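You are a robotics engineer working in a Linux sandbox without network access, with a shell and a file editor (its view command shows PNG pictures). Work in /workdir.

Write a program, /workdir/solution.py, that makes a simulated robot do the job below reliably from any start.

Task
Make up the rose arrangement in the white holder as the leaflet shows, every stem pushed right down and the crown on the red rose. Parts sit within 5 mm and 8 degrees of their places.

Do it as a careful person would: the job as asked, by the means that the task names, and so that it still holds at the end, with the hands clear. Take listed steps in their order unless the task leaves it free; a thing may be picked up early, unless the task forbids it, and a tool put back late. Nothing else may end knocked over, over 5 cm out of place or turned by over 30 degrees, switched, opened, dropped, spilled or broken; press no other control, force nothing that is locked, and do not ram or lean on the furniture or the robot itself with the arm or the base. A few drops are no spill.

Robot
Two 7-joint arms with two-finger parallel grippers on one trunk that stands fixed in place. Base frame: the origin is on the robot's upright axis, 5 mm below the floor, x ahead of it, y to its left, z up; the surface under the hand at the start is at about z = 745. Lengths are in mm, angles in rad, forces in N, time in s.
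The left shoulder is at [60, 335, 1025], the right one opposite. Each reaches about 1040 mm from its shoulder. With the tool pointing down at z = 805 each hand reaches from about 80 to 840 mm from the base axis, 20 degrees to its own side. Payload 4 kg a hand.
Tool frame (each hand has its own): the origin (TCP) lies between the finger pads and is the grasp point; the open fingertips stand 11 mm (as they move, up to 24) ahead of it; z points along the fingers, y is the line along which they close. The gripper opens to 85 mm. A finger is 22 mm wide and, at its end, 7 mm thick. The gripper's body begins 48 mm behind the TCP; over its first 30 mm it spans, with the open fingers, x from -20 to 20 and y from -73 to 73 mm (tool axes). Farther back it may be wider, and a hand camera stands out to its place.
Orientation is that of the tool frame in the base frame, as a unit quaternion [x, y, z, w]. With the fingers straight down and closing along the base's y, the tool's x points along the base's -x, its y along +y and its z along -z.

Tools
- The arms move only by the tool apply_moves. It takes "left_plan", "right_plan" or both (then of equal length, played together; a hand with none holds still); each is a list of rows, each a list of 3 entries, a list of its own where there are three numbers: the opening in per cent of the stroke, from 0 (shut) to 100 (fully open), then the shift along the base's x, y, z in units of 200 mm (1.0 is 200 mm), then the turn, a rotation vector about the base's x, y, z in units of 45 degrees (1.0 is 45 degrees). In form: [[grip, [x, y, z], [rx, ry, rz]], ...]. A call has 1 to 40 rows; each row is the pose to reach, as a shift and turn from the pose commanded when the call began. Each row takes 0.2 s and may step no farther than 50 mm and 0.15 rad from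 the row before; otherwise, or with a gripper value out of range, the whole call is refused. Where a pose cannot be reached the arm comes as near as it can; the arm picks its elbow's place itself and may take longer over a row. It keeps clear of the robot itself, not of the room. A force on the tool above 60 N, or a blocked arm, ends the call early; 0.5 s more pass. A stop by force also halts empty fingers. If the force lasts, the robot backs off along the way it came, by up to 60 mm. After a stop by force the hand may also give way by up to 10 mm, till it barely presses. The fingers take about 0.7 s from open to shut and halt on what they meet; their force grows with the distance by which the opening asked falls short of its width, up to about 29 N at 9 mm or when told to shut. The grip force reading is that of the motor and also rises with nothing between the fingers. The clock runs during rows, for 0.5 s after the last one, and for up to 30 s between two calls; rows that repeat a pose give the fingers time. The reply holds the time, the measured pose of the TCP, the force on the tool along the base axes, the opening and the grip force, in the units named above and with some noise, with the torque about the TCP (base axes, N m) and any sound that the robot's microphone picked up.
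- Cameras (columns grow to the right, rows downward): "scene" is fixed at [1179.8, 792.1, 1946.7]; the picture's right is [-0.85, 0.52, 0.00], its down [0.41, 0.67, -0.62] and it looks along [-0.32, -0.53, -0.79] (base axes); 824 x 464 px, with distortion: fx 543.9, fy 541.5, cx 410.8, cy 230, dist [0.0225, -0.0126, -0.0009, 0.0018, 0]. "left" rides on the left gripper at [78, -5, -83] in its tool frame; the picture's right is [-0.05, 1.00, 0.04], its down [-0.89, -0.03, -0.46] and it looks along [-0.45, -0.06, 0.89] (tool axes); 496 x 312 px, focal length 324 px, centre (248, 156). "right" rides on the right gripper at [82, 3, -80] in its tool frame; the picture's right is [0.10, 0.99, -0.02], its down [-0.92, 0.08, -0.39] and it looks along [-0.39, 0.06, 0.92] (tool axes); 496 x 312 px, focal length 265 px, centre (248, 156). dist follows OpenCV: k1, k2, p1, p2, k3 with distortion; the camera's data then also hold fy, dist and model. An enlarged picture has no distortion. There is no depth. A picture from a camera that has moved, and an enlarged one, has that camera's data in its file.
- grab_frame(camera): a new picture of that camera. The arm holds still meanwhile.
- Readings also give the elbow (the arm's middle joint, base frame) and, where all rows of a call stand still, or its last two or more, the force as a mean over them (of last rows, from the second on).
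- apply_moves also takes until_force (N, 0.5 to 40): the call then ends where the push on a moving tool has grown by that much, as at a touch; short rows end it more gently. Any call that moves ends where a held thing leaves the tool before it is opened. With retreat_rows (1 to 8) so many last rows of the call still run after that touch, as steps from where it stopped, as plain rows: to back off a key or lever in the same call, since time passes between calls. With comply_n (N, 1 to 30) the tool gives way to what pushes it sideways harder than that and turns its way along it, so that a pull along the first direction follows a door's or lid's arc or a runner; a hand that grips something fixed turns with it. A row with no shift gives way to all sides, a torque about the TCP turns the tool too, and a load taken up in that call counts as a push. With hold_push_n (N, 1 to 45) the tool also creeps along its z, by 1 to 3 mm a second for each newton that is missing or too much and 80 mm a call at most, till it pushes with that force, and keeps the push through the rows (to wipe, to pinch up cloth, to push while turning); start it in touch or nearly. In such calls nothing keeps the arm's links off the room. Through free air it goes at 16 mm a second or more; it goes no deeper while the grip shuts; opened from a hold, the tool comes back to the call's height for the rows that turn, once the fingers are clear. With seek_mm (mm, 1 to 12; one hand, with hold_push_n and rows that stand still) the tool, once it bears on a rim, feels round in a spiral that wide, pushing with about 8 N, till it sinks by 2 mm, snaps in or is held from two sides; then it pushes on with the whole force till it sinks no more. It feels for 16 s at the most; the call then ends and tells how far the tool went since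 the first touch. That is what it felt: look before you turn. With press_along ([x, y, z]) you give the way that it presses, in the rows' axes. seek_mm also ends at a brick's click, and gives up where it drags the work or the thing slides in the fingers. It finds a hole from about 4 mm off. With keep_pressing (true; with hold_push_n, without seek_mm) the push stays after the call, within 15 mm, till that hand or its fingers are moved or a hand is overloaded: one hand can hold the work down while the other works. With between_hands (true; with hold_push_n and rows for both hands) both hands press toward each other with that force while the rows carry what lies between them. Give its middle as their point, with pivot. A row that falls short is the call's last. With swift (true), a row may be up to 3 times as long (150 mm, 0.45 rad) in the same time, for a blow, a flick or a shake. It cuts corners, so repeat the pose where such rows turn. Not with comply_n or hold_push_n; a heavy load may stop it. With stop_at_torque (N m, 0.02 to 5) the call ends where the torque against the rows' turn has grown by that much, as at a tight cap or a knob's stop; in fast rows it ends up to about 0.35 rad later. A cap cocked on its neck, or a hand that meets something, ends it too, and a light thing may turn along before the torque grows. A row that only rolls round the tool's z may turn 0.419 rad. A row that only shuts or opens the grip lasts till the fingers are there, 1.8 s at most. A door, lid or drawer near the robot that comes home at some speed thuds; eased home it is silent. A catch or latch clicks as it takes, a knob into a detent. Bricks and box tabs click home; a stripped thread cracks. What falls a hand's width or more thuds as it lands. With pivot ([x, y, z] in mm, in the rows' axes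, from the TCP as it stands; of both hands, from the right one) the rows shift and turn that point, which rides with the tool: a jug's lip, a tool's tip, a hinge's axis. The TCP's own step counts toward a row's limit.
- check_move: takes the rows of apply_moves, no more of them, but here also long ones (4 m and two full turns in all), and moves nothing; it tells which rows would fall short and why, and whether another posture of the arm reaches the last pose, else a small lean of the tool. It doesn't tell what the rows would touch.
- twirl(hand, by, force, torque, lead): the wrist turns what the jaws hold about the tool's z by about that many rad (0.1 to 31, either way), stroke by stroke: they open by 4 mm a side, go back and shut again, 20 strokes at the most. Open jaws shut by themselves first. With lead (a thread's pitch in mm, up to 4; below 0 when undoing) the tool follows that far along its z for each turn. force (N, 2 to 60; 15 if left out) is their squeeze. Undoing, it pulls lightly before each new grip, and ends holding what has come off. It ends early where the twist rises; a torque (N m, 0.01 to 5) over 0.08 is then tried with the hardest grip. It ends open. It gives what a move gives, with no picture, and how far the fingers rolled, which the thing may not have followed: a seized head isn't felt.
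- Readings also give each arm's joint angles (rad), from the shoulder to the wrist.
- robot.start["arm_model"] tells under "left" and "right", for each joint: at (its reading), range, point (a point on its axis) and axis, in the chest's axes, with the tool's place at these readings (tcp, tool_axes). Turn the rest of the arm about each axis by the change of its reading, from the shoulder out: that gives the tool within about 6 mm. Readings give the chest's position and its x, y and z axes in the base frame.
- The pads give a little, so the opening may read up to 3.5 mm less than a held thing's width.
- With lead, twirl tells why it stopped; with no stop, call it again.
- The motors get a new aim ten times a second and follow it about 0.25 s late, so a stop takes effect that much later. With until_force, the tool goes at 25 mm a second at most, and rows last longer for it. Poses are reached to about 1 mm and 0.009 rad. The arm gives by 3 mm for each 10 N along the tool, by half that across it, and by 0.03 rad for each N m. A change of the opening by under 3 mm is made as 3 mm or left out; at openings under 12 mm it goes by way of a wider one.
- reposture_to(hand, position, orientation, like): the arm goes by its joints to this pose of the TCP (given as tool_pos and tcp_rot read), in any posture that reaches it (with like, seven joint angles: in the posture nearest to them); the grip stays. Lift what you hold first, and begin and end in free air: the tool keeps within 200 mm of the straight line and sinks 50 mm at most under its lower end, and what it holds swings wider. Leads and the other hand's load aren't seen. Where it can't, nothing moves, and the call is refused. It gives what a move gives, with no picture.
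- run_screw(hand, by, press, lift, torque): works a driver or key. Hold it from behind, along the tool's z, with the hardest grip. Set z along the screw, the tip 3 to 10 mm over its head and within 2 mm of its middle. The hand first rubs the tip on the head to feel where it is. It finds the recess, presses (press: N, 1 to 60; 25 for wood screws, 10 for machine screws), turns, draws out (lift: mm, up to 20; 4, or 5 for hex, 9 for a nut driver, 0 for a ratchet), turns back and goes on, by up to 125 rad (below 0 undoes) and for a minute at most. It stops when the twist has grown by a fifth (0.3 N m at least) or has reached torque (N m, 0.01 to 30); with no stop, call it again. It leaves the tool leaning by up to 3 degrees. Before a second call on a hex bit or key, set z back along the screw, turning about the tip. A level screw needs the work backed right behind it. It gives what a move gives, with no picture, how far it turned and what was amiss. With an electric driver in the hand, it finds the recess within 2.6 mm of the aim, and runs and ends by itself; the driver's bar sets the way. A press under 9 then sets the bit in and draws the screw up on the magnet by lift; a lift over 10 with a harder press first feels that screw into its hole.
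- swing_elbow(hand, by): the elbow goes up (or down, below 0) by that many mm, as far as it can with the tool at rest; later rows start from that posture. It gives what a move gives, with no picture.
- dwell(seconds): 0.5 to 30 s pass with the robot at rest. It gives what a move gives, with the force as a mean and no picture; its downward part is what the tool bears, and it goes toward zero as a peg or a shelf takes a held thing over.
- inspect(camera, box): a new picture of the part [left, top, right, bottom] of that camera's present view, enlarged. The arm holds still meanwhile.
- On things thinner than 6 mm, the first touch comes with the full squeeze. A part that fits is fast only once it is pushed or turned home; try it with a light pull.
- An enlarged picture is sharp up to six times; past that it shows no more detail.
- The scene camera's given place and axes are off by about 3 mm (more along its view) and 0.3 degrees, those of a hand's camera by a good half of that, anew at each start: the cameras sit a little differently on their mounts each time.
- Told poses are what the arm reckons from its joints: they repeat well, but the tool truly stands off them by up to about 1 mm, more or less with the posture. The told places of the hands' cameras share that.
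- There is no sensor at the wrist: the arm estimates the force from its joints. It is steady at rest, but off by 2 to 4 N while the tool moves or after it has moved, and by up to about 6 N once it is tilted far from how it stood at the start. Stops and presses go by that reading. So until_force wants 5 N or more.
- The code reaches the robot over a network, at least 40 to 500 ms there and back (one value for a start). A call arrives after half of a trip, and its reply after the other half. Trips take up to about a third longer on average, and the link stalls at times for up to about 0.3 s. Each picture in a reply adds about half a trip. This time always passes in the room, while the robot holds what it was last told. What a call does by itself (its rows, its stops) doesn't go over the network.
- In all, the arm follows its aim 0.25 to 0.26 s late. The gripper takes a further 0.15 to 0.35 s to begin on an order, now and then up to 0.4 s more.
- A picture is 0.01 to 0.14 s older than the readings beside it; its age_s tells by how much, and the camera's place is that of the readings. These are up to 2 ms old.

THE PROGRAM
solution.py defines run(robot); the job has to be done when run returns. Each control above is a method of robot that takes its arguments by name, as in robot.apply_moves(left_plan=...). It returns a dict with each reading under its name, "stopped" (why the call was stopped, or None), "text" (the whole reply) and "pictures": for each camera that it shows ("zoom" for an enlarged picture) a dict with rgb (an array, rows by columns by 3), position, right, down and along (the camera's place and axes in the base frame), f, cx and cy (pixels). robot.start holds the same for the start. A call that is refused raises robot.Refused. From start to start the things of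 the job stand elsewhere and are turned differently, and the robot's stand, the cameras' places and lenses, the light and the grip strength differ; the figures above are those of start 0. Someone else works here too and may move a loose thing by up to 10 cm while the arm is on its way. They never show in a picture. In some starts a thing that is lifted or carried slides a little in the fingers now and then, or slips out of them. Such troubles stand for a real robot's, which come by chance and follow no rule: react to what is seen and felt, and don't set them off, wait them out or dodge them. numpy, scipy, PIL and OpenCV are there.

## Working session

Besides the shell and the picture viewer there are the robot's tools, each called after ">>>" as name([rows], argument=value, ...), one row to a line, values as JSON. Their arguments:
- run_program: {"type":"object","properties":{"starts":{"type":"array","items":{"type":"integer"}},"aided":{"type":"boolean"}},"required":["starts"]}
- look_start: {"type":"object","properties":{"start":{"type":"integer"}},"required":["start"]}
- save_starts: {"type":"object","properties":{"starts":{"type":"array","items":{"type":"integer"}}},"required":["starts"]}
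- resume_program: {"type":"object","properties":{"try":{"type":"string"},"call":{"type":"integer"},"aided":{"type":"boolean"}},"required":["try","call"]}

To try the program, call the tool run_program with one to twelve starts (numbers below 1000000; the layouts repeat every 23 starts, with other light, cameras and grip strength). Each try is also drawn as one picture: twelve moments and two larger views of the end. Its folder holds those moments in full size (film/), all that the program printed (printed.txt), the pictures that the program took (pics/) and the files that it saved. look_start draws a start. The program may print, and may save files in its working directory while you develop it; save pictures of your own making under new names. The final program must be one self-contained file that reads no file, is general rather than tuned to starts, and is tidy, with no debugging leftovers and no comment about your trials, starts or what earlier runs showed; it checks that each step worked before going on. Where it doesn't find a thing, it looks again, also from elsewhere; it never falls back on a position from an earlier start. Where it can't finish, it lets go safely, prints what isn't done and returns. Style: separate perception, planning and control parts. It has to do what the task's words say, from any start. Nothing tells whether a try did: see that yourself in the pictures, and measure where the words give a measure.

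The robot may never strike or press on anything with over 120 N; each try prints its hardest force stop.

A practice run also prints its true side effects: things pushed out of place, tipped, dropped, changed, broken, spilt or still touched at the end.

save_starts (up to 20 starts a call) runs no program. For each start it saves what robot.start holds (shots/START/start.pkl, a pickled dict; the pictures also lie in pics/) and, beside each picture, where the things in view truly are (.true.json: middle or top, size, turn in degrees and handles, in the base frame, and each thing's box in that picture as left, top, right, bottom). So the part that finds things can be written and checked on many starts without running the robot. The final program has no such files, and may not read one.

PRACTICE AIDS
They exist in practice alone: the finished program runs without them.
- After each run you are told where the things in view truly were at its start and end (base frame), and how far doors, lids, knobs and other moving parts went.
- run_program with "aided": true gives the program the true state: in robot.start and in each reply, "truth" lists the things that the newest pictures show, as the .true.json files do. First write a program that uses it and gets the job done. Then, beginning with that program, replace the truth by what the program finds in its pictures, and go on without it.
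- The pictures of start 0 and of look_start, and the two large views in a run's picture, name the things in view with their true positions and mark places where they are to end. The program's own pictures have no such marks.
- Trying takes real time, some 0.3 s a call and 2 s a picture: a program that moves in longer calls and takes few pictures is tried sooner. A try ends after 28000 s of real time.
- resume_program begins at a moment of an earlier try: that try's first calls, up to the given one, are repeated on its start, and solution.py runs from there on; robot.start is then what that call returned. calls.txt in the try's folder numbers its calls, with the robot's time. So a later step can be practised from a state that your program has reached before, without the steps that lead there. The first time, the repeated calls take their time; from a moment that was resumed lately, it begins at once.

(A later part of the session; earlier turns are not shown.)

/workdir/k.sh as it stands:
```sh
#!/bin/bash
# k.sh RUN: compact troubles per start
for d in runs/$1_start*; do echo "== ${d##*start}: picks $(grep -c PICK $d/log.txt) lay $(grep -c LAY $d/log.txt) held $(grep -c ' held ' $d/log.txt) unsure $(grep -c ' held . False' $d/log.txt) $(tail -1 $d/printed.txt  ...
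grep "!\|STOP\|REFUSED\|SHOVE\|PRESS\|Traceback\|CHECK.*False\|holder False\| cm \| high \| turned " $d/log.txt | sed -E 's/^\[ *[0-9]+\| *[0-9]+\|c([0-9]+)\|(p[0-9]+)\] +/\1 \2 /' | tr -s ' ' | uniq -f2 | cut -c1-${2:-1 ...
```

>>> run_program(starts=[81,82,83,84,85,86,90,78,79,91], aided=true)

```text
start 81: the program ran to its end; ended at 1182 s after 564 calls; force stops 0; side effects: none; picture: runs/023_start81/film.png
truly, at the start (base frame, mm): flower holder middle [552.0, 478.0, 788.0], turned 92.0 degrees; pleated frill middle [652.0, 712.0, 772.0], turned -149.0 degrees; cream stem rose middle [408.0, 415.0, 755.0], turned 100.0 degrees; cream stem rose middle [315.0, 190.0, 761.0], turned -178.0 degrees; cream stem rose middle [502.0, 361.0, 760.0], turned -101.0 degrees; cream stem rose middle [488.0, 198.0, 789.0], turned -134.0 degrees; cream stem rose middle [554.0, 229.0, 789.0], turned -40.0 degrees; cream stem rose middle [570.0, 95.0, 780.0], turned 93.0 degrees; red stem rose middle [385.0, 69.0, 761.0], turned 66.0 degrees; butterfly pick middle [613.0, 251.0, 812.0], turned -95.0 degrees; butterfly pick middle [601.0, 189.0, 811.0], turned -95.0 degrees; butterfly pick middle [604.0, 130.0, 812.0], turned -94.0 degrees; little crown middle [435.0, 631.0, 749.0], turned -27.0 degrees; stem block middle [510.0, 197.0, 758.0], turned -95.0 degrees
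truly, at the end (base frame, mm): flower holder middle [552.0, 479.0, 788.0], turned 93.0 degrees; pleated frill middle [553.0, 477.0, 842.0], turned -128.0 degrees; cream stem rose middle [549.0, 532.0, 839.0], turned 99.0 degrees; cream stem rose middle [598.0, 507.0, 839.0], turned 169.0 degrees; cream stem rose middle [509.0, 451.0, 839.0], turned 84.0 degrees; cream stem rose middle [599.0, 454.0, 839.0], turned -87.0 degrees; cream stem rose middle [554.0, 427.0, 839.0], turned -18.0 degrees; cream stem rose middle [505.0, 502.0, 839.0], turned -166.0 degrees; red stem rose middle [552.0, 477.0, 852.0], turned 120.0 degrees; butterfly pick middle [485.0, 470.0, 863.0], turned -87.0 degrees; butterfly pick middle [587.0, 425.0, 862.0], turned -148.0 degrees; butterfly pick middle [581.0, 536.0, 862.0], turned -27.0 degrees; little crown middle [551.0, 476.0, 905.0], turned -72.0 degrees
The arrangement is complete.

start 82: the program ran to its end; ended at 1151 s after 540 calls; force stops 0; side effects: none; picture: runs/023_start82/film.png
truly, at the start (base frame, mm): flower holder middle [456.0, 513.0, 793.0], turned 79.0 degrees; pleated frill middle [384.0, 818.0, 776.0], turned -169.0 degrees; cream stem rose middle [378.0, 270.0, 794.0], turned 93.0 degrees; cream stem rose middle [259.0, 137.0, 765.0], turned 18.0 degrees; cream stem rose middle [442.0, 309.0, 794.0], turned 143.0 degrees; cream stem rose middle [443.0, 235.0, 794.0], turned -126.0 degrees; cream stem rose middle [508.0, 277.0, 794.0], turned -42.0 degrees; cream stem rose middle [508.0, 203.0, 794.0], turned -5.0 degrees; red stem rose middle [382.0, 81.0, 765.0], turned 89.0 degrees; butterfly pick middle [559.0, 313.0, 817.0], turned -87.0 degrees; butterfly pick middle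 [567.0, 249.0, 818.0], turned -86.0 degrees; butterfly pick middle [572.0, 179.0, 818.0], turned -86.0 degrees; little crown middle [308.0, 445.0, 753.0], turned 41.0 degrees; stem block middle [467.0, 237.0, 762.0], turned -87.0 degrees
truly, at the end (base frame, mm): flower holder middle [455.0, 513.0, 793.0], turned 79.0 degrees; pleated frill middle [455.0, 512.0, 849.0], turned -170.0 degrees; cream stem rose middle [403.0, 494.0, 846.0], turned 150.0 degrees; cream stem rose middle [496.0, 478.0, 846.0], turned 27.0 degrees; cream stem rose middle [413.0, 549.0, 846.0], turned -171.0 degrees; cream stem rose middle [445.0, 458.0, 846.0], turned -110.0 degrees; cream stem rose middle [508.0, 530.0, 846.0], turned 13.0 degrees; cream stem rose middle [467.0, 567.0, 846.0], turned 2.0 degrees; red stem rose middle [455.0, 513.0, 859.0], turned -141.0 degrees; butterfly pick middle [389.0, 526.0, 870.0], turned -100.0 degrees; butterfly pick middle [478.0, 448.0, 870.0], turned 19.0 degrees; butterfly pick middle [502.0, 559.0, 870.0], turned -41.0 degrees; little crown middle [454.0, 513.0, 915.0], turned 168.0 degrees
The arrangement is complete.

start 83: the program ran to its end; ended at 980 s after 529 calls; force stops 0; side effects: none; picture: runs/023_start83/film.png
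truly, at the start (base frame, mm): flower holder middle [455.0, 521.0, 793.0], turned 77.0 degrees; pleated frill middle [433.0, 816.0, 776.0], turned 63.0 degrees; cream stem rose middle [406.0, 320.0, 794.0], turned 87.0 degrees; cream stem rose middle [274.0, 208.0, 765.0], turned 17.0 degrees; cream stem rose middle [510.0, 426.0, 780.0], turned 106.0 degrees; cream stem rose middle [456.0, 262.0, 794.0], turned -165.0 degrees; cream stem rose middle [648.0, 362.0, 780.0], turned -178.0 degrees; cream stem rose middle [507.0, 210.0, 794.0], turned -6.0 degrees; red stem rose middle [435.0, 192.0, 806.0], turned -100.0 degrees; butterfly pick middle [592.0, 299.0, 817.0], turned -108.0 degrees; butterfly pick middle [570.0, 232.0, 817.0], turned -108.0 degrees; butterfly pick middle [550.0, 166.0, 817.0], turned -108.0 degrees; little crown middle [285.0, 572.0, 753.0], turned -52.0 degrees; stem block middle [478.0, 257.0, 761.0], turned -108.0 degrees
truly, at the end (base frame, mm): flower holder middle [452.0, 521.0, 793.0], turned 77.0 degrees; pleated frill middle [450.0, 522.0, 849.0], turned 63.0 degrees; cream stem rose middle [438.0, 469.0, 846.0], turned 112.0 degrees; cream stem rose middle [412.0, 557.0, 846.0], turned 17.0 degrees; cream stem rose middle [463.0, 574.0, 846.0], turned -18.0 degrees; cream stem rose middle [491.0, 484.0, 846.0], turned -131.0 degrees; cream stem rose middle [399.0, 506.0, 846.0], turned 38.0 degrees; cream stem rose middle [503.0, 538.0, 846.0], turned 70.0 degrees; red stem rose middle [452.0, 520.0, 859.0], turned -156.0 degrees; butterfly pick middle [384.0, 539.0, 870.0], turned -101.0 degrees; butterfly pick middle [467.0, 461.0, 870.0], turned -163.0 degrees; butterfly pick middle [496.0, 571.0, 869.0], turned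 -44.0 degrees; little crown middle [452.0, 518.0, 914.0], turned -88.0 degrees
The arrangement is complete.

start 84: the program ran to its end; ended at 898 s after 540 calls; force stops 0; side effects: none; picture: runs/023_start84/film.png
truly, at the start (base frame, mm): flower holder middle [693.0, -167.0, 795.0], turned 134.0 degrees; pleated frill middle [911.0, 117.0, 778.0], turned 163.0 degrees; cream stem rose middle [445.0, -187.0, 795.0], turned 43.0 degrees; cream stem rose middle [352.0, -174.0, 767.0], turned 148.0 degrees; cream stem rose middle [519.0, -210.0, 795.0], turned 137.0 degrees; cream stem rose middle [465.0, -262.0, 795.0], turned 153.0 degrees; cream stem rose middle [532.0, -284.0, 795.0], turned -82.0 degrees; cream stem rose middle [481.0, -332.0, 795.0], turned -35.0 degrees; red stem rose middle [400.0, -413.0, 767.0], turned 44.0 degrees; butterfly pick middle [596.0, -309.0, 819.0], turned -137.0 degrees; butterfly pick middle [544.0, -356.0, 819.0], turned -137.0 degrees; butterfly pick middle [491.0, -404.0, 819.0], turned -137.0 degrees; little crown middle [549.0, 5.0, 754.0], turned -108.0 degrees; stem block middle [479.0, -278.0, 763.0], turned -137.0 degrees
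truly, at the end (base frame, mm): flower holder middle [693.0, -167.0, 795.0], turned 134.0 degrees; pleated frill middle [691.0, -166.0, 851.0], turned 131.0 degrees; cream stem rose middle [733.0, -207.0, 848.0], turned 88.0 degrees; cream stem rose middle [654.0, -126.0, 848.0], turned 91.0 degrees; cream stem rose middle [678.0, -221.0, 848.0], turned 149.0 degrees; cream stem rose middle [708.0, -114.0, 848.0], turned 164.0 degrees; cream stem rose middle [746.0, -152.0, 848.0], turned -68.0 degrees; cream stem rose middle [641.0, -180.0, 848.0], turned -23.0 degrees; red stem rose middle [693.0, -168.0, 861.0], turned 71.0 degrees; butterfly pick middle [644.0, -213.0, 872.0], turned -51.0 degrees; butterfly pick middle [755.0, -180.0, 872.0], turned -108.0 degrees; butterfly pick middle [675.0, -97.0, 872.0], turned 12.0 degrees; little crown middle [692.0, -168.0, 917.0], turned -31.0 degrees
The arrangement is complete.

start 85: the program ran to its end; ended at 866 s after 486 calls; force stops 0; side effects: none; picture: runs/023_start85/film.png
truly, at the start (base frame, mm): flower holder middle [585.0, 476.0, 801.0], turned -94.0 degrees; pleated frill middle [564.0, 765.0, 784.0], turned -120.0 degrees; cream stem rose middle [330.0, 291.0, 773.0], turned 45.0 degrees; cream stem rose middle [329.0, 99.0, 773.0], turned -171.0 degrees; cream stem rose middle [456.0, 343.0, 773.0], turned -82.0 degrees; cream stem rose middle [558.0, 130.0, 801.0], turned -151.0 degrees; cream stem rose middle [630.0, 138.0, 801.0], turned -66.0 degrees; cream stem rose middle [605.0, 73.0, 801.0], turned -10.0 degrees; red stem rose middle [529.0, 62.0, 814.0], turned -92.0 degrees; butterfly pick middle [703.0, 146.0, 824.0], turned -112.0 degrees; butterfly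 pick middle [678.0, 81.0, 824.0], turned -112.0 degrees; butterfly pick middle [652.0, 16.0, 824.0], turned -112.0 degrees; little crown middle [394.0, 498.0, 761.0], turned -35.0 degrees
truly, at the end (base frame, mm): flower holder middle [585.0, 476.0, 801.0], turned -94.0 degrees; pleated frill middle [584.0, 475.0, 856.0], turned -140.0 degrees; cream stem rose middle [629.0, 445.0, 854.0], turned 34.0 degrees; cream stem rose middle [590.0, 531.0, 854.0], turned 167.0 degrees; cream stem rose middle [580.0, 423.0, 854.0], turned 150.0 degrees; cream stem rose middle [535.0, 453.0, 854.0], turned -123.0 degrees; cream stem rose middle [540.0, 505.0, 854.0], turned -17.0 degrees; cream stem rose middle [632.0, 499.0, 854.0], turned 48.0 degrees; red stem rose middle [586.0, 477.0, 866.0], turned -85.0 degrees; butterfly pick middle [649.0, 470.0, 877.0], turned -92.0 degrees; butterfly pick middle [556.0, 536.0, 877.0], turned -155.0 degrees; butterfly pick middle [545.0, 416.0, 877.0], turned -35.0 degrees; little crown middle [587.0, 478.0, 921.0], turned -80.0 degrees
The arrangement is complete.

start 86: the program ran to its end; ended at 1078 s after 577 calls; force stops 0; side effects: none; picture: runs/023_start86/film.png
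truly, at the start (base frame, mm): flower holder middle [724.0, 221.0, 783.0], turned -136.0 degrees; pleated frill middle [862.0, 460.0, 766.0], turned -173.0 degrees; cream stem rose middle [536.0, 36.0, 774.0], turned 24.0 degrees; cream stem rose middle [491.0, -16.0, 774.0], turned 78.0 degrees; cream stem rose middle [619.0, 108.0, 754.0], turned -125.0 degrees; cream stem rose middle [581.0, -60.0, 784.0], turned -170.0 degrees; cream stem rose middle [838.0, 59.0, 748.0], turned 170.0 degrees; cream stem rose middle [606.0, -129.0, 784.0], turned -29.0 degrees; red stem rose middle [491.0, -196.0, 754.0], turned 57.0 degrees; butterfly pick middle [721.0, -91.0, 808.0], turned -131.0 degrees; butterfly pick middle [674.0, -146.0, 808.0], turned -131.0 degrees; butterfly pick middle [628.0, -200.0, 808.0], turned -131.0 degrees; little crown middle [580.0, 244.0, 742.0], turned 15.0 degrees; stem block middle [601.0, -74.0, 751.0], turned -131.0 degrees
truly, at the end (base frame, mm): flower holder middle [724.0, 221.0, 783.0], turned -136.0 degrees; pleated frill middle [725.0, 221.0, 840.0], turned 178.0 degrees; cream stem rose middle [738.0, 168.0, 837.0], turned 48.0 degrees; cream stem rose middle [779.0, 206.0, 837.0], turned 115.0 degrees; cream stem rose middle [670.0, 237.0, 837.0], turned 171.0 degrees; cream stem rose middle [765.0, 260.0, 837.0], turned -164.0 degrees; cream stem rose middle [685.0, 181.0, 837.0], turned -24.0 degrees; cream stem rose middle [712.0, 276.0, 837.0], turned 67.0 degrees; red stem rose middle [726.0, 221.0, 850.0], turned -90.0 degrees; butterfly pick middle [743.0, 286.0, 861.0], turned -16.0 degrees; butterfly pick middle [658.0, 205.0, 861.0], turned -76.0 degrees; butterfly pick middle [768.0, 173.0, 861.0], turned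 -138.0 degrees; little crown middle [728.0, 222.0, 907.0], turned 44.0 degrees
The arrangement is complete.

start 90: the program ran to its end; ended at 1248 s after 513 calls; force stops 0; side effects: none; picture: runs/023_start90/film.png
truly, at the start (base frame, mm): flower holder middle [740.0, -82.0, 792.0], turned -149.0 degrees; pleated frill middle [935.0, 134.0, 775.0], turned 38.0 degrees; cream stem rose middle [615.0, -78.0, 763.0], turned -145.0 degrees; cream stem rose middle [465.0, -28.0, 780.0], turned 5.0 degrees; cream stem rose middle [635.0, -162.0, 763.0], turned 39.0 degrees; cream stem rose middle [527.0, -214.0, 793.0], turned 155.0 degrees; cream stem rose middle [591.0, -254.0, 793.0], turned -122.0 degrees; cream stem rose middle [525.0, -290.0, 793.0], turned -64.0 degrees; red stem rose middle [459.0, -248.0, 805.0], turned -144.0 degrees; butterfly pick middle [642.0, -297.0, 817.0], turned -152.0 degrees; butterfly pick middle [582.0, -323.0, 816.0], turned -152.0 degrees; butterfly pick middle [516.0, -363.0, 817.0], turned -152.0 degrees; little crown middle [581.0, 83.0, 751.0], turned 1.0 degrees; stem block middle [537.0, -237.0, 760.0], turned -152.0 degrees
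truly, at the end (base frame, mm): flower holder middle [740.0, -82.0, 792.0], turned -149.0 degrees; pleated frill middle [1129.0, -17.0, 775.0], turned 40.0 degrees; cream stem rose middle [615.0, -78.0, 763.0], turned -145.0 degrees; cream stem rose middle [465.0, -28.0, 780.0], turned 5.0 degrees; cream stem rose middle [635.0, -162.0, 763.0], turned 39.0 degrees; cream stem rose middle [527.0, -214.0, 793.0], turned 155.0 degrees; cream stem rose middle [591.0, -254.0, 793.0], turned -122.0 degrees; cream stem rose middle [525.0, -290.0, 793.0], turned -64.0 degrees; red stem rose middle [459.0, -248.0, 805.0], turned -144.0 degrees; butterfly pick middle [642.0, -297.0, 817.0], turned -152.0 degrees; butterfly pick middle [582.0, -323.0, 816.0], turned -152.0 degrees; butterfly pick middle [516.0, -363.0, 817.0], turned -152.0 degrees; little crown middle [581.0, 83.0, 751.0], turned 1.0 degrees
Not done: 1 x frill not placed; 6 x cream rose not placed; 1 x red rose not placed; 3 x butterfly not placed; 1 x crown not placed.

start 78: the program ran to its end; ended at 1853 s after 849 calls; force stops 0; side effects: none; picture: runs/023_start78/film.png
truly, at the start (base frame, mm): flower holder middle [712.0, 61.0, 787.0], turned -115.0 degrees; pleated frill middle [906.0, 256.0, 770.0], turned -153.0 degrees; cream stem rose middle [504.0, -61.0, 774.0], turned -52.0 degrees; cream stem rose middle [412.0, -183.0, 787.0], turned 96.0 degrees; cream stem rose middle [588.0, -83.0, 758.0], turned 116.0 degrees; cream stem rose middle [483.0, -198.0, 787.0], turned 179.0 degrees; cream stem rose middle [653.0, -124.0, 752.0], turned 47.0 degrees; cream stem rose middle [511.0, -267.0, 787.0], turned 0.0 degrees; red stem rose middle [438.0, -257.0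, 800.0], turned -123.0 degrees; butterfly pick middle [627.0, -225.0, 811.0], turned -131.0 degrees; butterfly pick middle [581.0, -279.0, 811.0], turned -131.0 degrees; butterfly pick middle [536.0, -332.0, 811.0], turned -131.0 degrees; little crown middle [727.0, 292.0, 746.0], turned -101.0 degrees; stem block middle [502.0, -214.0, 755.0], turned -131.0 degrees
truly, at the end (base frame, mm): flower holder middle [712.0, 62.0, 787.0], turned -116.0 degrees; pleated frill middle [711.0, 61.0, 843.0], turned -173.0 degrees; cream stem rose middle [766.0, 66.0, 840.0], turned -20.0 degrees; cream stem rose middle [658.0, 57.0, 840.0], turned 142.0 degrees; cream stem rose middle [737.0, 110.0, 840.0], turned 29.0 degrees; cream stem rose middle [688.0, 14.0, 840.0], turned -156.0 degrees; cream stem rose middle [741.0, 17.0, 840.0], turned 162.0 degrees; cream stem rose middle [681.0, 106.0, 840.0], turned 55.0 degrees; red stem rose middle [710.0, 62.0, 853.0], turned -97.0 degrees; butterfly pick middle [768.0, 34.0, 863.0], turned -118.0 degrees; butterfly pick middle [706.0, 129.0, 863.0], turned -177.0 degrees; butterfly pick middle [532.0, -141.0, 811.0], turned -121.0 degrees; little crown middle [727.0, 292.0, 746.0], turned -101.0 degrees
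Not done: 1 x butterfly not placed; 1 x crown not placed.

start 79: the program ran to its end; ended at 1172 s after 634 calls; force stops 0; side effects: none; picture: runs/023_start79/film.png
truly, at the start (base frame, mm): flower holder middle [548.0, 424.0, 790.0], turned 18.0 degrees; pleated frill middle [653.0, 684.0, 773.0], turned -33.0 degrees; cream stem rose middle [381.0, 213.0, 791.0], turned 79.0 degrees; cream stem rose middle [324.0, 29.0, 762.0], turned 72.0 degrees; cream stem rose middle [454.0, 238.0, 791.0], turned 173.0 degrees; cream stem rose middle [442.0, 163.0, 791.0], turned -101.0 degrees; cream stem rose middle [510.0, 187.0, 791.0], turned -46.0 degrees; cream stem rose middle [519.0, -6.0, 762.0], turned 71.0 degrees; red stem rose middle [435.0, 35.0, 778.0], turned -43.0 degrees; butterfly pick middle [575.0, 217.0, 815.0], turned -100.0 degrees; butterfly pick middle [562.0, 146.0, 815.0], turned -101.0 degrees; butterfly pick middle [549.0, 77.0, 815.0], turned -101.0 degrees; little crown middle [349.0, 397.0, 749.0], turned -162.0 degrees; stem block middle [464.0, 160.0, 758.0], turned -101.0 degrees
truly, at the end (base frame, mm): flower holder middle [609.0, 460.0, 790.0], turned 22.0 degrees; pleated frill middle [609.0, 461.0, 847.0], turned -54.0 degrees; cream stem rose middle [660.0, 479.0, 844.0], turned -158.0 degrees; cream stem rose middle [565.0, 495.0, 844.0], turned -177.0 degrees; cream stem rose middle [558.0, 437.0, 844.0], turned -164.0 degrees; cream stem rose middle [617.0, 513.0, 844.0], turned 129.0 degrees; cream stem rose middle [651.0, 426.0, 844.0], turned -163.0 degrees; cream stem rose middle [600.0, 404.0, 844.0], turned 109.0 degrees; red stem rose middle [610.0, 459.0, 857.0], turned 3.0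 degrees; butterfly pick middle [677.0, 450.0, 867.0], turned -101.0 degrees; butterfly pick middle [579.0, 526.0, 868.0], turned -158.0 degrees; butterfly pick middle [566.0, 409.0, 868.0], turned -40.0 degrees; little crown middle [611.0, 459.0, 913.0], turned 7.0 degrees
The arrangement is complete.

start 91: the program ran to its end; ended at 1141 s after 645 calls; force stops 0; side effects: none; picture: runs/023_start91/film.png
truly, at the start (base frame, mm): flower holder middle [553.0, 169.0, 797.0], turned 160.0 degrees; pleated frill middle [590.0, 455.0, 781.0], turned 128.0 degrees; cream stem rose middle [413.0, 88.0, 769.0], turned 154.0 degrees; cream stem rose middle [430.0, -157.0, 770.0], turned 102.0 degrees; cream stem rose middle [609.0, 18.0, 797.0], turned 171.0 degrees; cream stem rose middle [620.0, -54.0, 797.0], turned -120.0 degrees; cream stem rose middle [678.0, -9.0, 797.0], turned -31.0 degrees; cream stem rose middle [686.0, -77.0, 797.0], turned 20.0 degrees; red stem rose middle [628.0, -220.0, 769.0], turned 156.0 degrees; butterfly pick middle [724.0, 34.0, 820.0], turned -82.0 degrees; butterfly pick middle [733.0, -32.0, 820.0], turned -82.0 degrees; butterfly pick middle [742.0, -98.0, 820.0], turned -82.0 degrees; little crown middle [394.0, 182.0, 758.0], turned 148.0 degrees; stem block middle [642.0, -49.0, 767.0], turned -82.0 degrees
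truly, at the end (base frame, mm): flower holder middle [554.0, 169.0, 797.0], turned 160.0 degrees; pleated frill middle [555.0, 168.0, 850.0], turned 86.0 degrees; cream stem rose middle [514.0, 134.0, 848.0], turned -155.0 degrees; cream stem rose middle [505.0, 188.0, 848.0], turned 173.0 degrees; cream stem rose middle [593.0, 202.0, 848.0], turned -166.0 degrees; cream stem rose middle [562.0, 117.0, 848.0], turned -138.0 degrees; cream stem rose middle [601.0, 152.0, 848.0], turned 14.0 degrees; cream stem rose middle [543.0, 220.0, 848.0], turned 23.0 degrees; red stem rose middle [552.0, 168.0, 860.0], turned 147.0 degrees; butterfly pick middle [530.0, 108.0, 870.0], turned -20.0 degrees; butterfly pick middle [616.0, 180.0, 870.0], turned -80.0 degrees; butterfly pick middle [509.0, 223.0, 870.0], turned 40.0 degrees; little crown middle [549.0, 167.0, 913.0], turned -155.0 degrees
The arrangement is complete.
```

```bash
cd /workdir && cp -r src src_bak5 && wc -l src/*.py && ./k.sh 023 160 30 | head -120
```

```text
   133 src/00_head.py
    67 src/04_solids.py
   113 src/10_view.py
    63 src/12_fit.py
   105 src/14_holder.py
   233 src/16_kinds.py
   251 src/18_find.py
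   212 src/20_scene.py
   125 src/40_kin.py
    73 src/44_route.py
    84 src/46_viewpoints.py
   316 src/48_grasps.py
   118 src/60_arm.py
    30 src/62_cameras.py
   162 src/64_lookout.py
   238 src/65_handling.py
    89 src/66_florist.py
  2412 total
== 78: picks 18 lay 3 held 13 unsure 2 Not done: 1 x butterfly not placed; 1 x crown not placed.
238 p59 REFUSED reposture_to it found no way there; nothing moved
568 p129 ! Trouble the butterfly isn't seen where it was
602 p143 CHECK butterfly 8 False ERR [-111.5 -9.7 0.8] tilt 0.0/3 yaw 63
602 p143 ! Trouble no butterfly is to be seen
635 p157 CHECK butterfly 8 False ERR [-111.3 -9.8 0.8] tilt 0.0/3 yaw 63
635 p157 ! Trouble no butterfly is to be seen
662 p167 ! NoWay the butterfly lies a little otherwise
671 p169 ! Trouble the butterfly isn't seen where it was
741 p194 CHECK butterfly 8 False ERR [-111.2 -10.3 0.8] tilt 0.0/3 yaw 63
741 p194 ! Trouble no butterfly is to be seen
777 p208 CHECK butterfly 8 False ERR [-111.6 -10.2 0.8] tilt 0.0/3 yaw 63
777 p208 ! Trouble no butterfly is to be seen
810 p222 CHECK butterfly 8 False ERR [-111.7 -10.1 0.8] tilt 0.0/3 yaw 63
810 p222 ! Trouble no butterfly is to be seen
846 p236 CHECK butterfly 8 False ERR [-111.3 -10.5 0.8] tilt 0.0/3 yaw 64
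846 p236 ! Trouble no butterfly is to be seen
== 79: picks 16 lay 0 held 20 unsure 5 The arrangement is complete.
53 p22 ! Trouble the fingers didn't get to the frill
400 p101 ! NoWay the butterfly lies a little otherwise
552 p145 ! Trouble no butterfly is to be seen
== 81: picks 13 lay 1 held 23 unsure 10 The arrangement is complete.
307 p73 REFUSED reposture_to it found no way there; nothing moved
514 p118 CHECK butterfly 9 True but^(590,425,915 t1|69/61) high flaws 5.5 3.6 2.0 ERR [0.1 1.5 5.4] tilt 1.7/0 yaw -0 | seat ERR [-2. 0.9 -0. ] tilt 0.0/0 yaw 1
== 82: picks 14 lay 0 held 16 unsure 3 The arrangement is complete.
439 p113 ! Trouble the crown isn't seen where it was
461 p122 SHOVE right cro(378,446,751 t0|69/62) cost -2.9 [ 19.7 -73.4 0. ]
== 83: picks 13 lay 1 held 19 unsure 5 The arrangement is complete.
215 p61 holder False [454.8 520.9 843.7] -42.7 ([452.0, 521.0], 77.0)
== 84: picks 14 lay 1 held 17 unsure 2 The arrangement is complete.
== 85: picks 12 lay 0 held 17 unsure 4 The arrangement is complete.
== 86: picks 14 lay 0 held 21 unsure 5 The arrangement is complete.
== 90: picks 16 lay 0 held 0 unsure 0 Not done: 1 x frill not placed; 6 x cream rose not placed; 1
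51 p22 ! Trouble the frill isn't seen where it was
71 p31 SHOVE left fri(1019,86,805 t0|92/83) cost -3.9 [ -0. -100. 0.]
102 p40 SHOVE left fri(1025,12,805 t0|82/81) cost -3.7 [ 9.3 -34.8 0. ]
132 p48 SHOVE right fri(1034,-16,805 t0|80/78) cost -2.9 [18. 31.2 0. ]
161 p56 SHOVE right fri(1053,5,805 t0|91/82) cost -2.9 [18. 31.2 0. ]
190 p64 SHOVE right fri(1068,24,805 t0|80/70) cost -2.5 [34.8 9.3 0. ]
198 p66 cm right hand would fall short: row 6, 7, 8, 9, 10 (row 6: joint 4 at its end (1 is at the shoulder); short by 4.0 mm and 0.0 rad; no clear posture reac
198 p66 ! NoWay a pose is out of the right arm's reach
198 p66 ! Trouble no frill is to be seen
218 p75 SHOVE left fri(1068,24,805 t0|92/86) cost -2.4 [ 18. -31.2 0. ]
250 p83 SHOVE left fri(1083,2,805 t0|96/81) cost -2.5 [ 25.5 -25.5 0. ]
281 p91 SHOVE left fri(1102,-13,805 t0|82/79) cost -2.3 [34.8 -9.3 0. ]
313 p99 SHOVE left fri(1128,-17,805 t0|80/77) cost -1.6 [34.8 -9.3 0. ]
323 p100 cm left hand would fall short: row 5, 6, 7, 8, 9, 10 (row 5: joint 4 at its end (1 is at the shoulder); short by 4.0 mm and 0.0 rad; no clear posture r
323 p100 ! NoWay a pose is out of the left arm's reach
323 p100 ! Trouble no frill is to be seen
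343 p109 SHOVE left fri(1128,-17,805 t0|79/74) cost -1.6 [34.8 -9.3 0. ]
356 p110 cm left hand would fall short: row 5, 6, 7, 8, 9, 10 (row 5: joint 4 at its end (1 is at the shoulder); short by 4.0 mm and 0.0 rad; no clear posture r
356 p110 ! NoWay a pose is out of the left arm's reach
356 p110 ! Trouble no frill is to be seen
377 p119 SHOVE right fri(1129,-17,805 t0|74/68) cost -1.4 [34.8 9.3 0. ]
387 p120 cm right hand would fall short: row 6, 7, 8, 9, 10 (row 6: joint 4 at its end (1 is at the shoulder); short by 4.0 mm and 0.0 rad; no clear posture rea
387 p120 ! NoWay a pose is out of the right arm's reach
387 p120 ! Trouble no frill is to be seen
407 p129 SHOVE right fri(1128,-18,805 t0|78/76) cost -1.9 [34.8 9.3 0. ]
418 p130 cm right hand would fall short: row 8, 9, 10 (row 8: joint 4 at its end (1 is at the shoulder); short by 4.0 mm and 0.0 rad; no clear posture reaches t
418 p130 ! NoWay a pose is out of the right arm's reach
418 p130 ! Trouble no frill is to be seen
439 p139 SHOVE right fri(1128,-17,805 t0|78/57) cost -1.8 [36. 0. 0.]
448 p140 cm right hand would fall short: row 5, 6, 7, 8, 9 (row 5: joint 4 at its end (1 is at the shoulder); short by 4.0 mm and 0.0 rad; no clear posture reac
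== 91: picks 17 lay 1 held 25 unsure 7 The arrangement is complete.
94 p30 STOP stopped in row 2 (right hand): the held thing left the tool; the commanded pose is now the measured one []
95 p30 ! Trouble the cream rose has slipped out of the right hand
443 p109 ! NoWay the butterfly lies a little otherwise
```

```bash
cd /workdir && cat src/66_florist.py
```

```text
# ---------------------------------------------------------------- Control: the job

class Florist:
    """Fills the places of the arrangement in the leaflet's order, and checks each before it goes on."""

    STEPS, PATIENCE, CORRECTIONS = 150, 9, 7  # the most steps, setbacks, and corrections of one part

    def __init__(self, lookout):
        self.lookout, self.scene, self.handler = lookout, lookout.scene, Handler(lookout)
        self.corrections, self.reviewed = Counter(), False

    def arrange(self):
        """Works till all is seated. After a setback it frees its hand and takes stock anew."""
        scene, steps = self.scene, iter(range(self.STEPS))
        for setbacks in range(self.PATIENCE):
            try:
                if setbacks:
                    self._recover()
                for _ in steps:
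                    if scene.unchecked:
                        self._check(scene.unchecked[0])
                    elif scene.next_kind() is scene.crown and not self.reviewed:
                        self.reviewed = True
                        self.lookout.review(self.handler.arm.hand, Holder.OUTER)
                    elif scene.next_kind():
                        self._transfer(scene.next_kind())
                return
            except Trouble as trouble:
                print(f"Setback: {trouble}.")
        self._free_hand()

    def _transfer(self, kind):
        """Takes a part of that kind and seats it, or puts it where it can be taken better."""
        scene = self.scene
        if not scene.spares(kind):
            raise Trouble(f"no {kind.name} is to be seen")
        self.reviewed &= kind is scene.crown
        pick = self.handler.take(scene.spares(kind))
        if pick and not (pick.direct and self.handler.seat()):
            self.handler.put_aside()
            self.lookout.survey(self.handler.arm.pose.p)

    def _check(self, place):
        """Looks whether a part sits well in its place, and corrects it if it doesn't."""
        scene, kind = self.scene, self.scene.seated[place].kind
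        if not self.lookout.examine(self.handler.arm.hand, kind, place):
            scene.unseat(place)
            raise Trouble(f"the {kind.name} isn't seen in its place")
        if scene.flaw(place) and self.corrections[place] < self.CORRECTIONS:
            self.corrections[place] += 1
            if isinstance(kind, Rose):
                self.handler.press(place)
            else:
                scene.admit([scene.unseat(place)])

    def _free_hand(self):
        if self.handler.arm.load:
            with suppress(Trouble):
                self.handler.put_aside()
        if self.handler.arm.load:
            self.handler.set_down()

    def _recover(self):
        """Finds the holder and the loose parts anew. A part that is nowhere about may have dropped into its place."""
        scene, lookout, arm = self.scene, self.lookout, self.handler.arm
        self._free_hand()
        focus, kind = arm.pose.p, scene.next_kind()
        lookout.track_holder(arm.hand)
        if kind:
            lookout.survey(focus)
            for place in scene.open_places(kind):
                if scene.lacking(kind) and lookout.examine(arm.hand, kind, place, looks=1):
                    scene.forget(scene.seated[place])


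def run(robot):
    lookout = Lookout(robot)
    try:
        lookout.find_holder()
        Florist(lookout).arrange()
    except Trouble as trouble:
        print(f"Stopped: {trouble}.")
    for hand in HANDS:
        with suppress(Trouble):
            lookout.park(hand)
    shortfalls = lookout.scene.shortfalls() if lookout.scene else ["everything"]
    print(f"Not done: {'; '.join(shortfalls)}." if shortfalls else "The arrangement is complete.")
```

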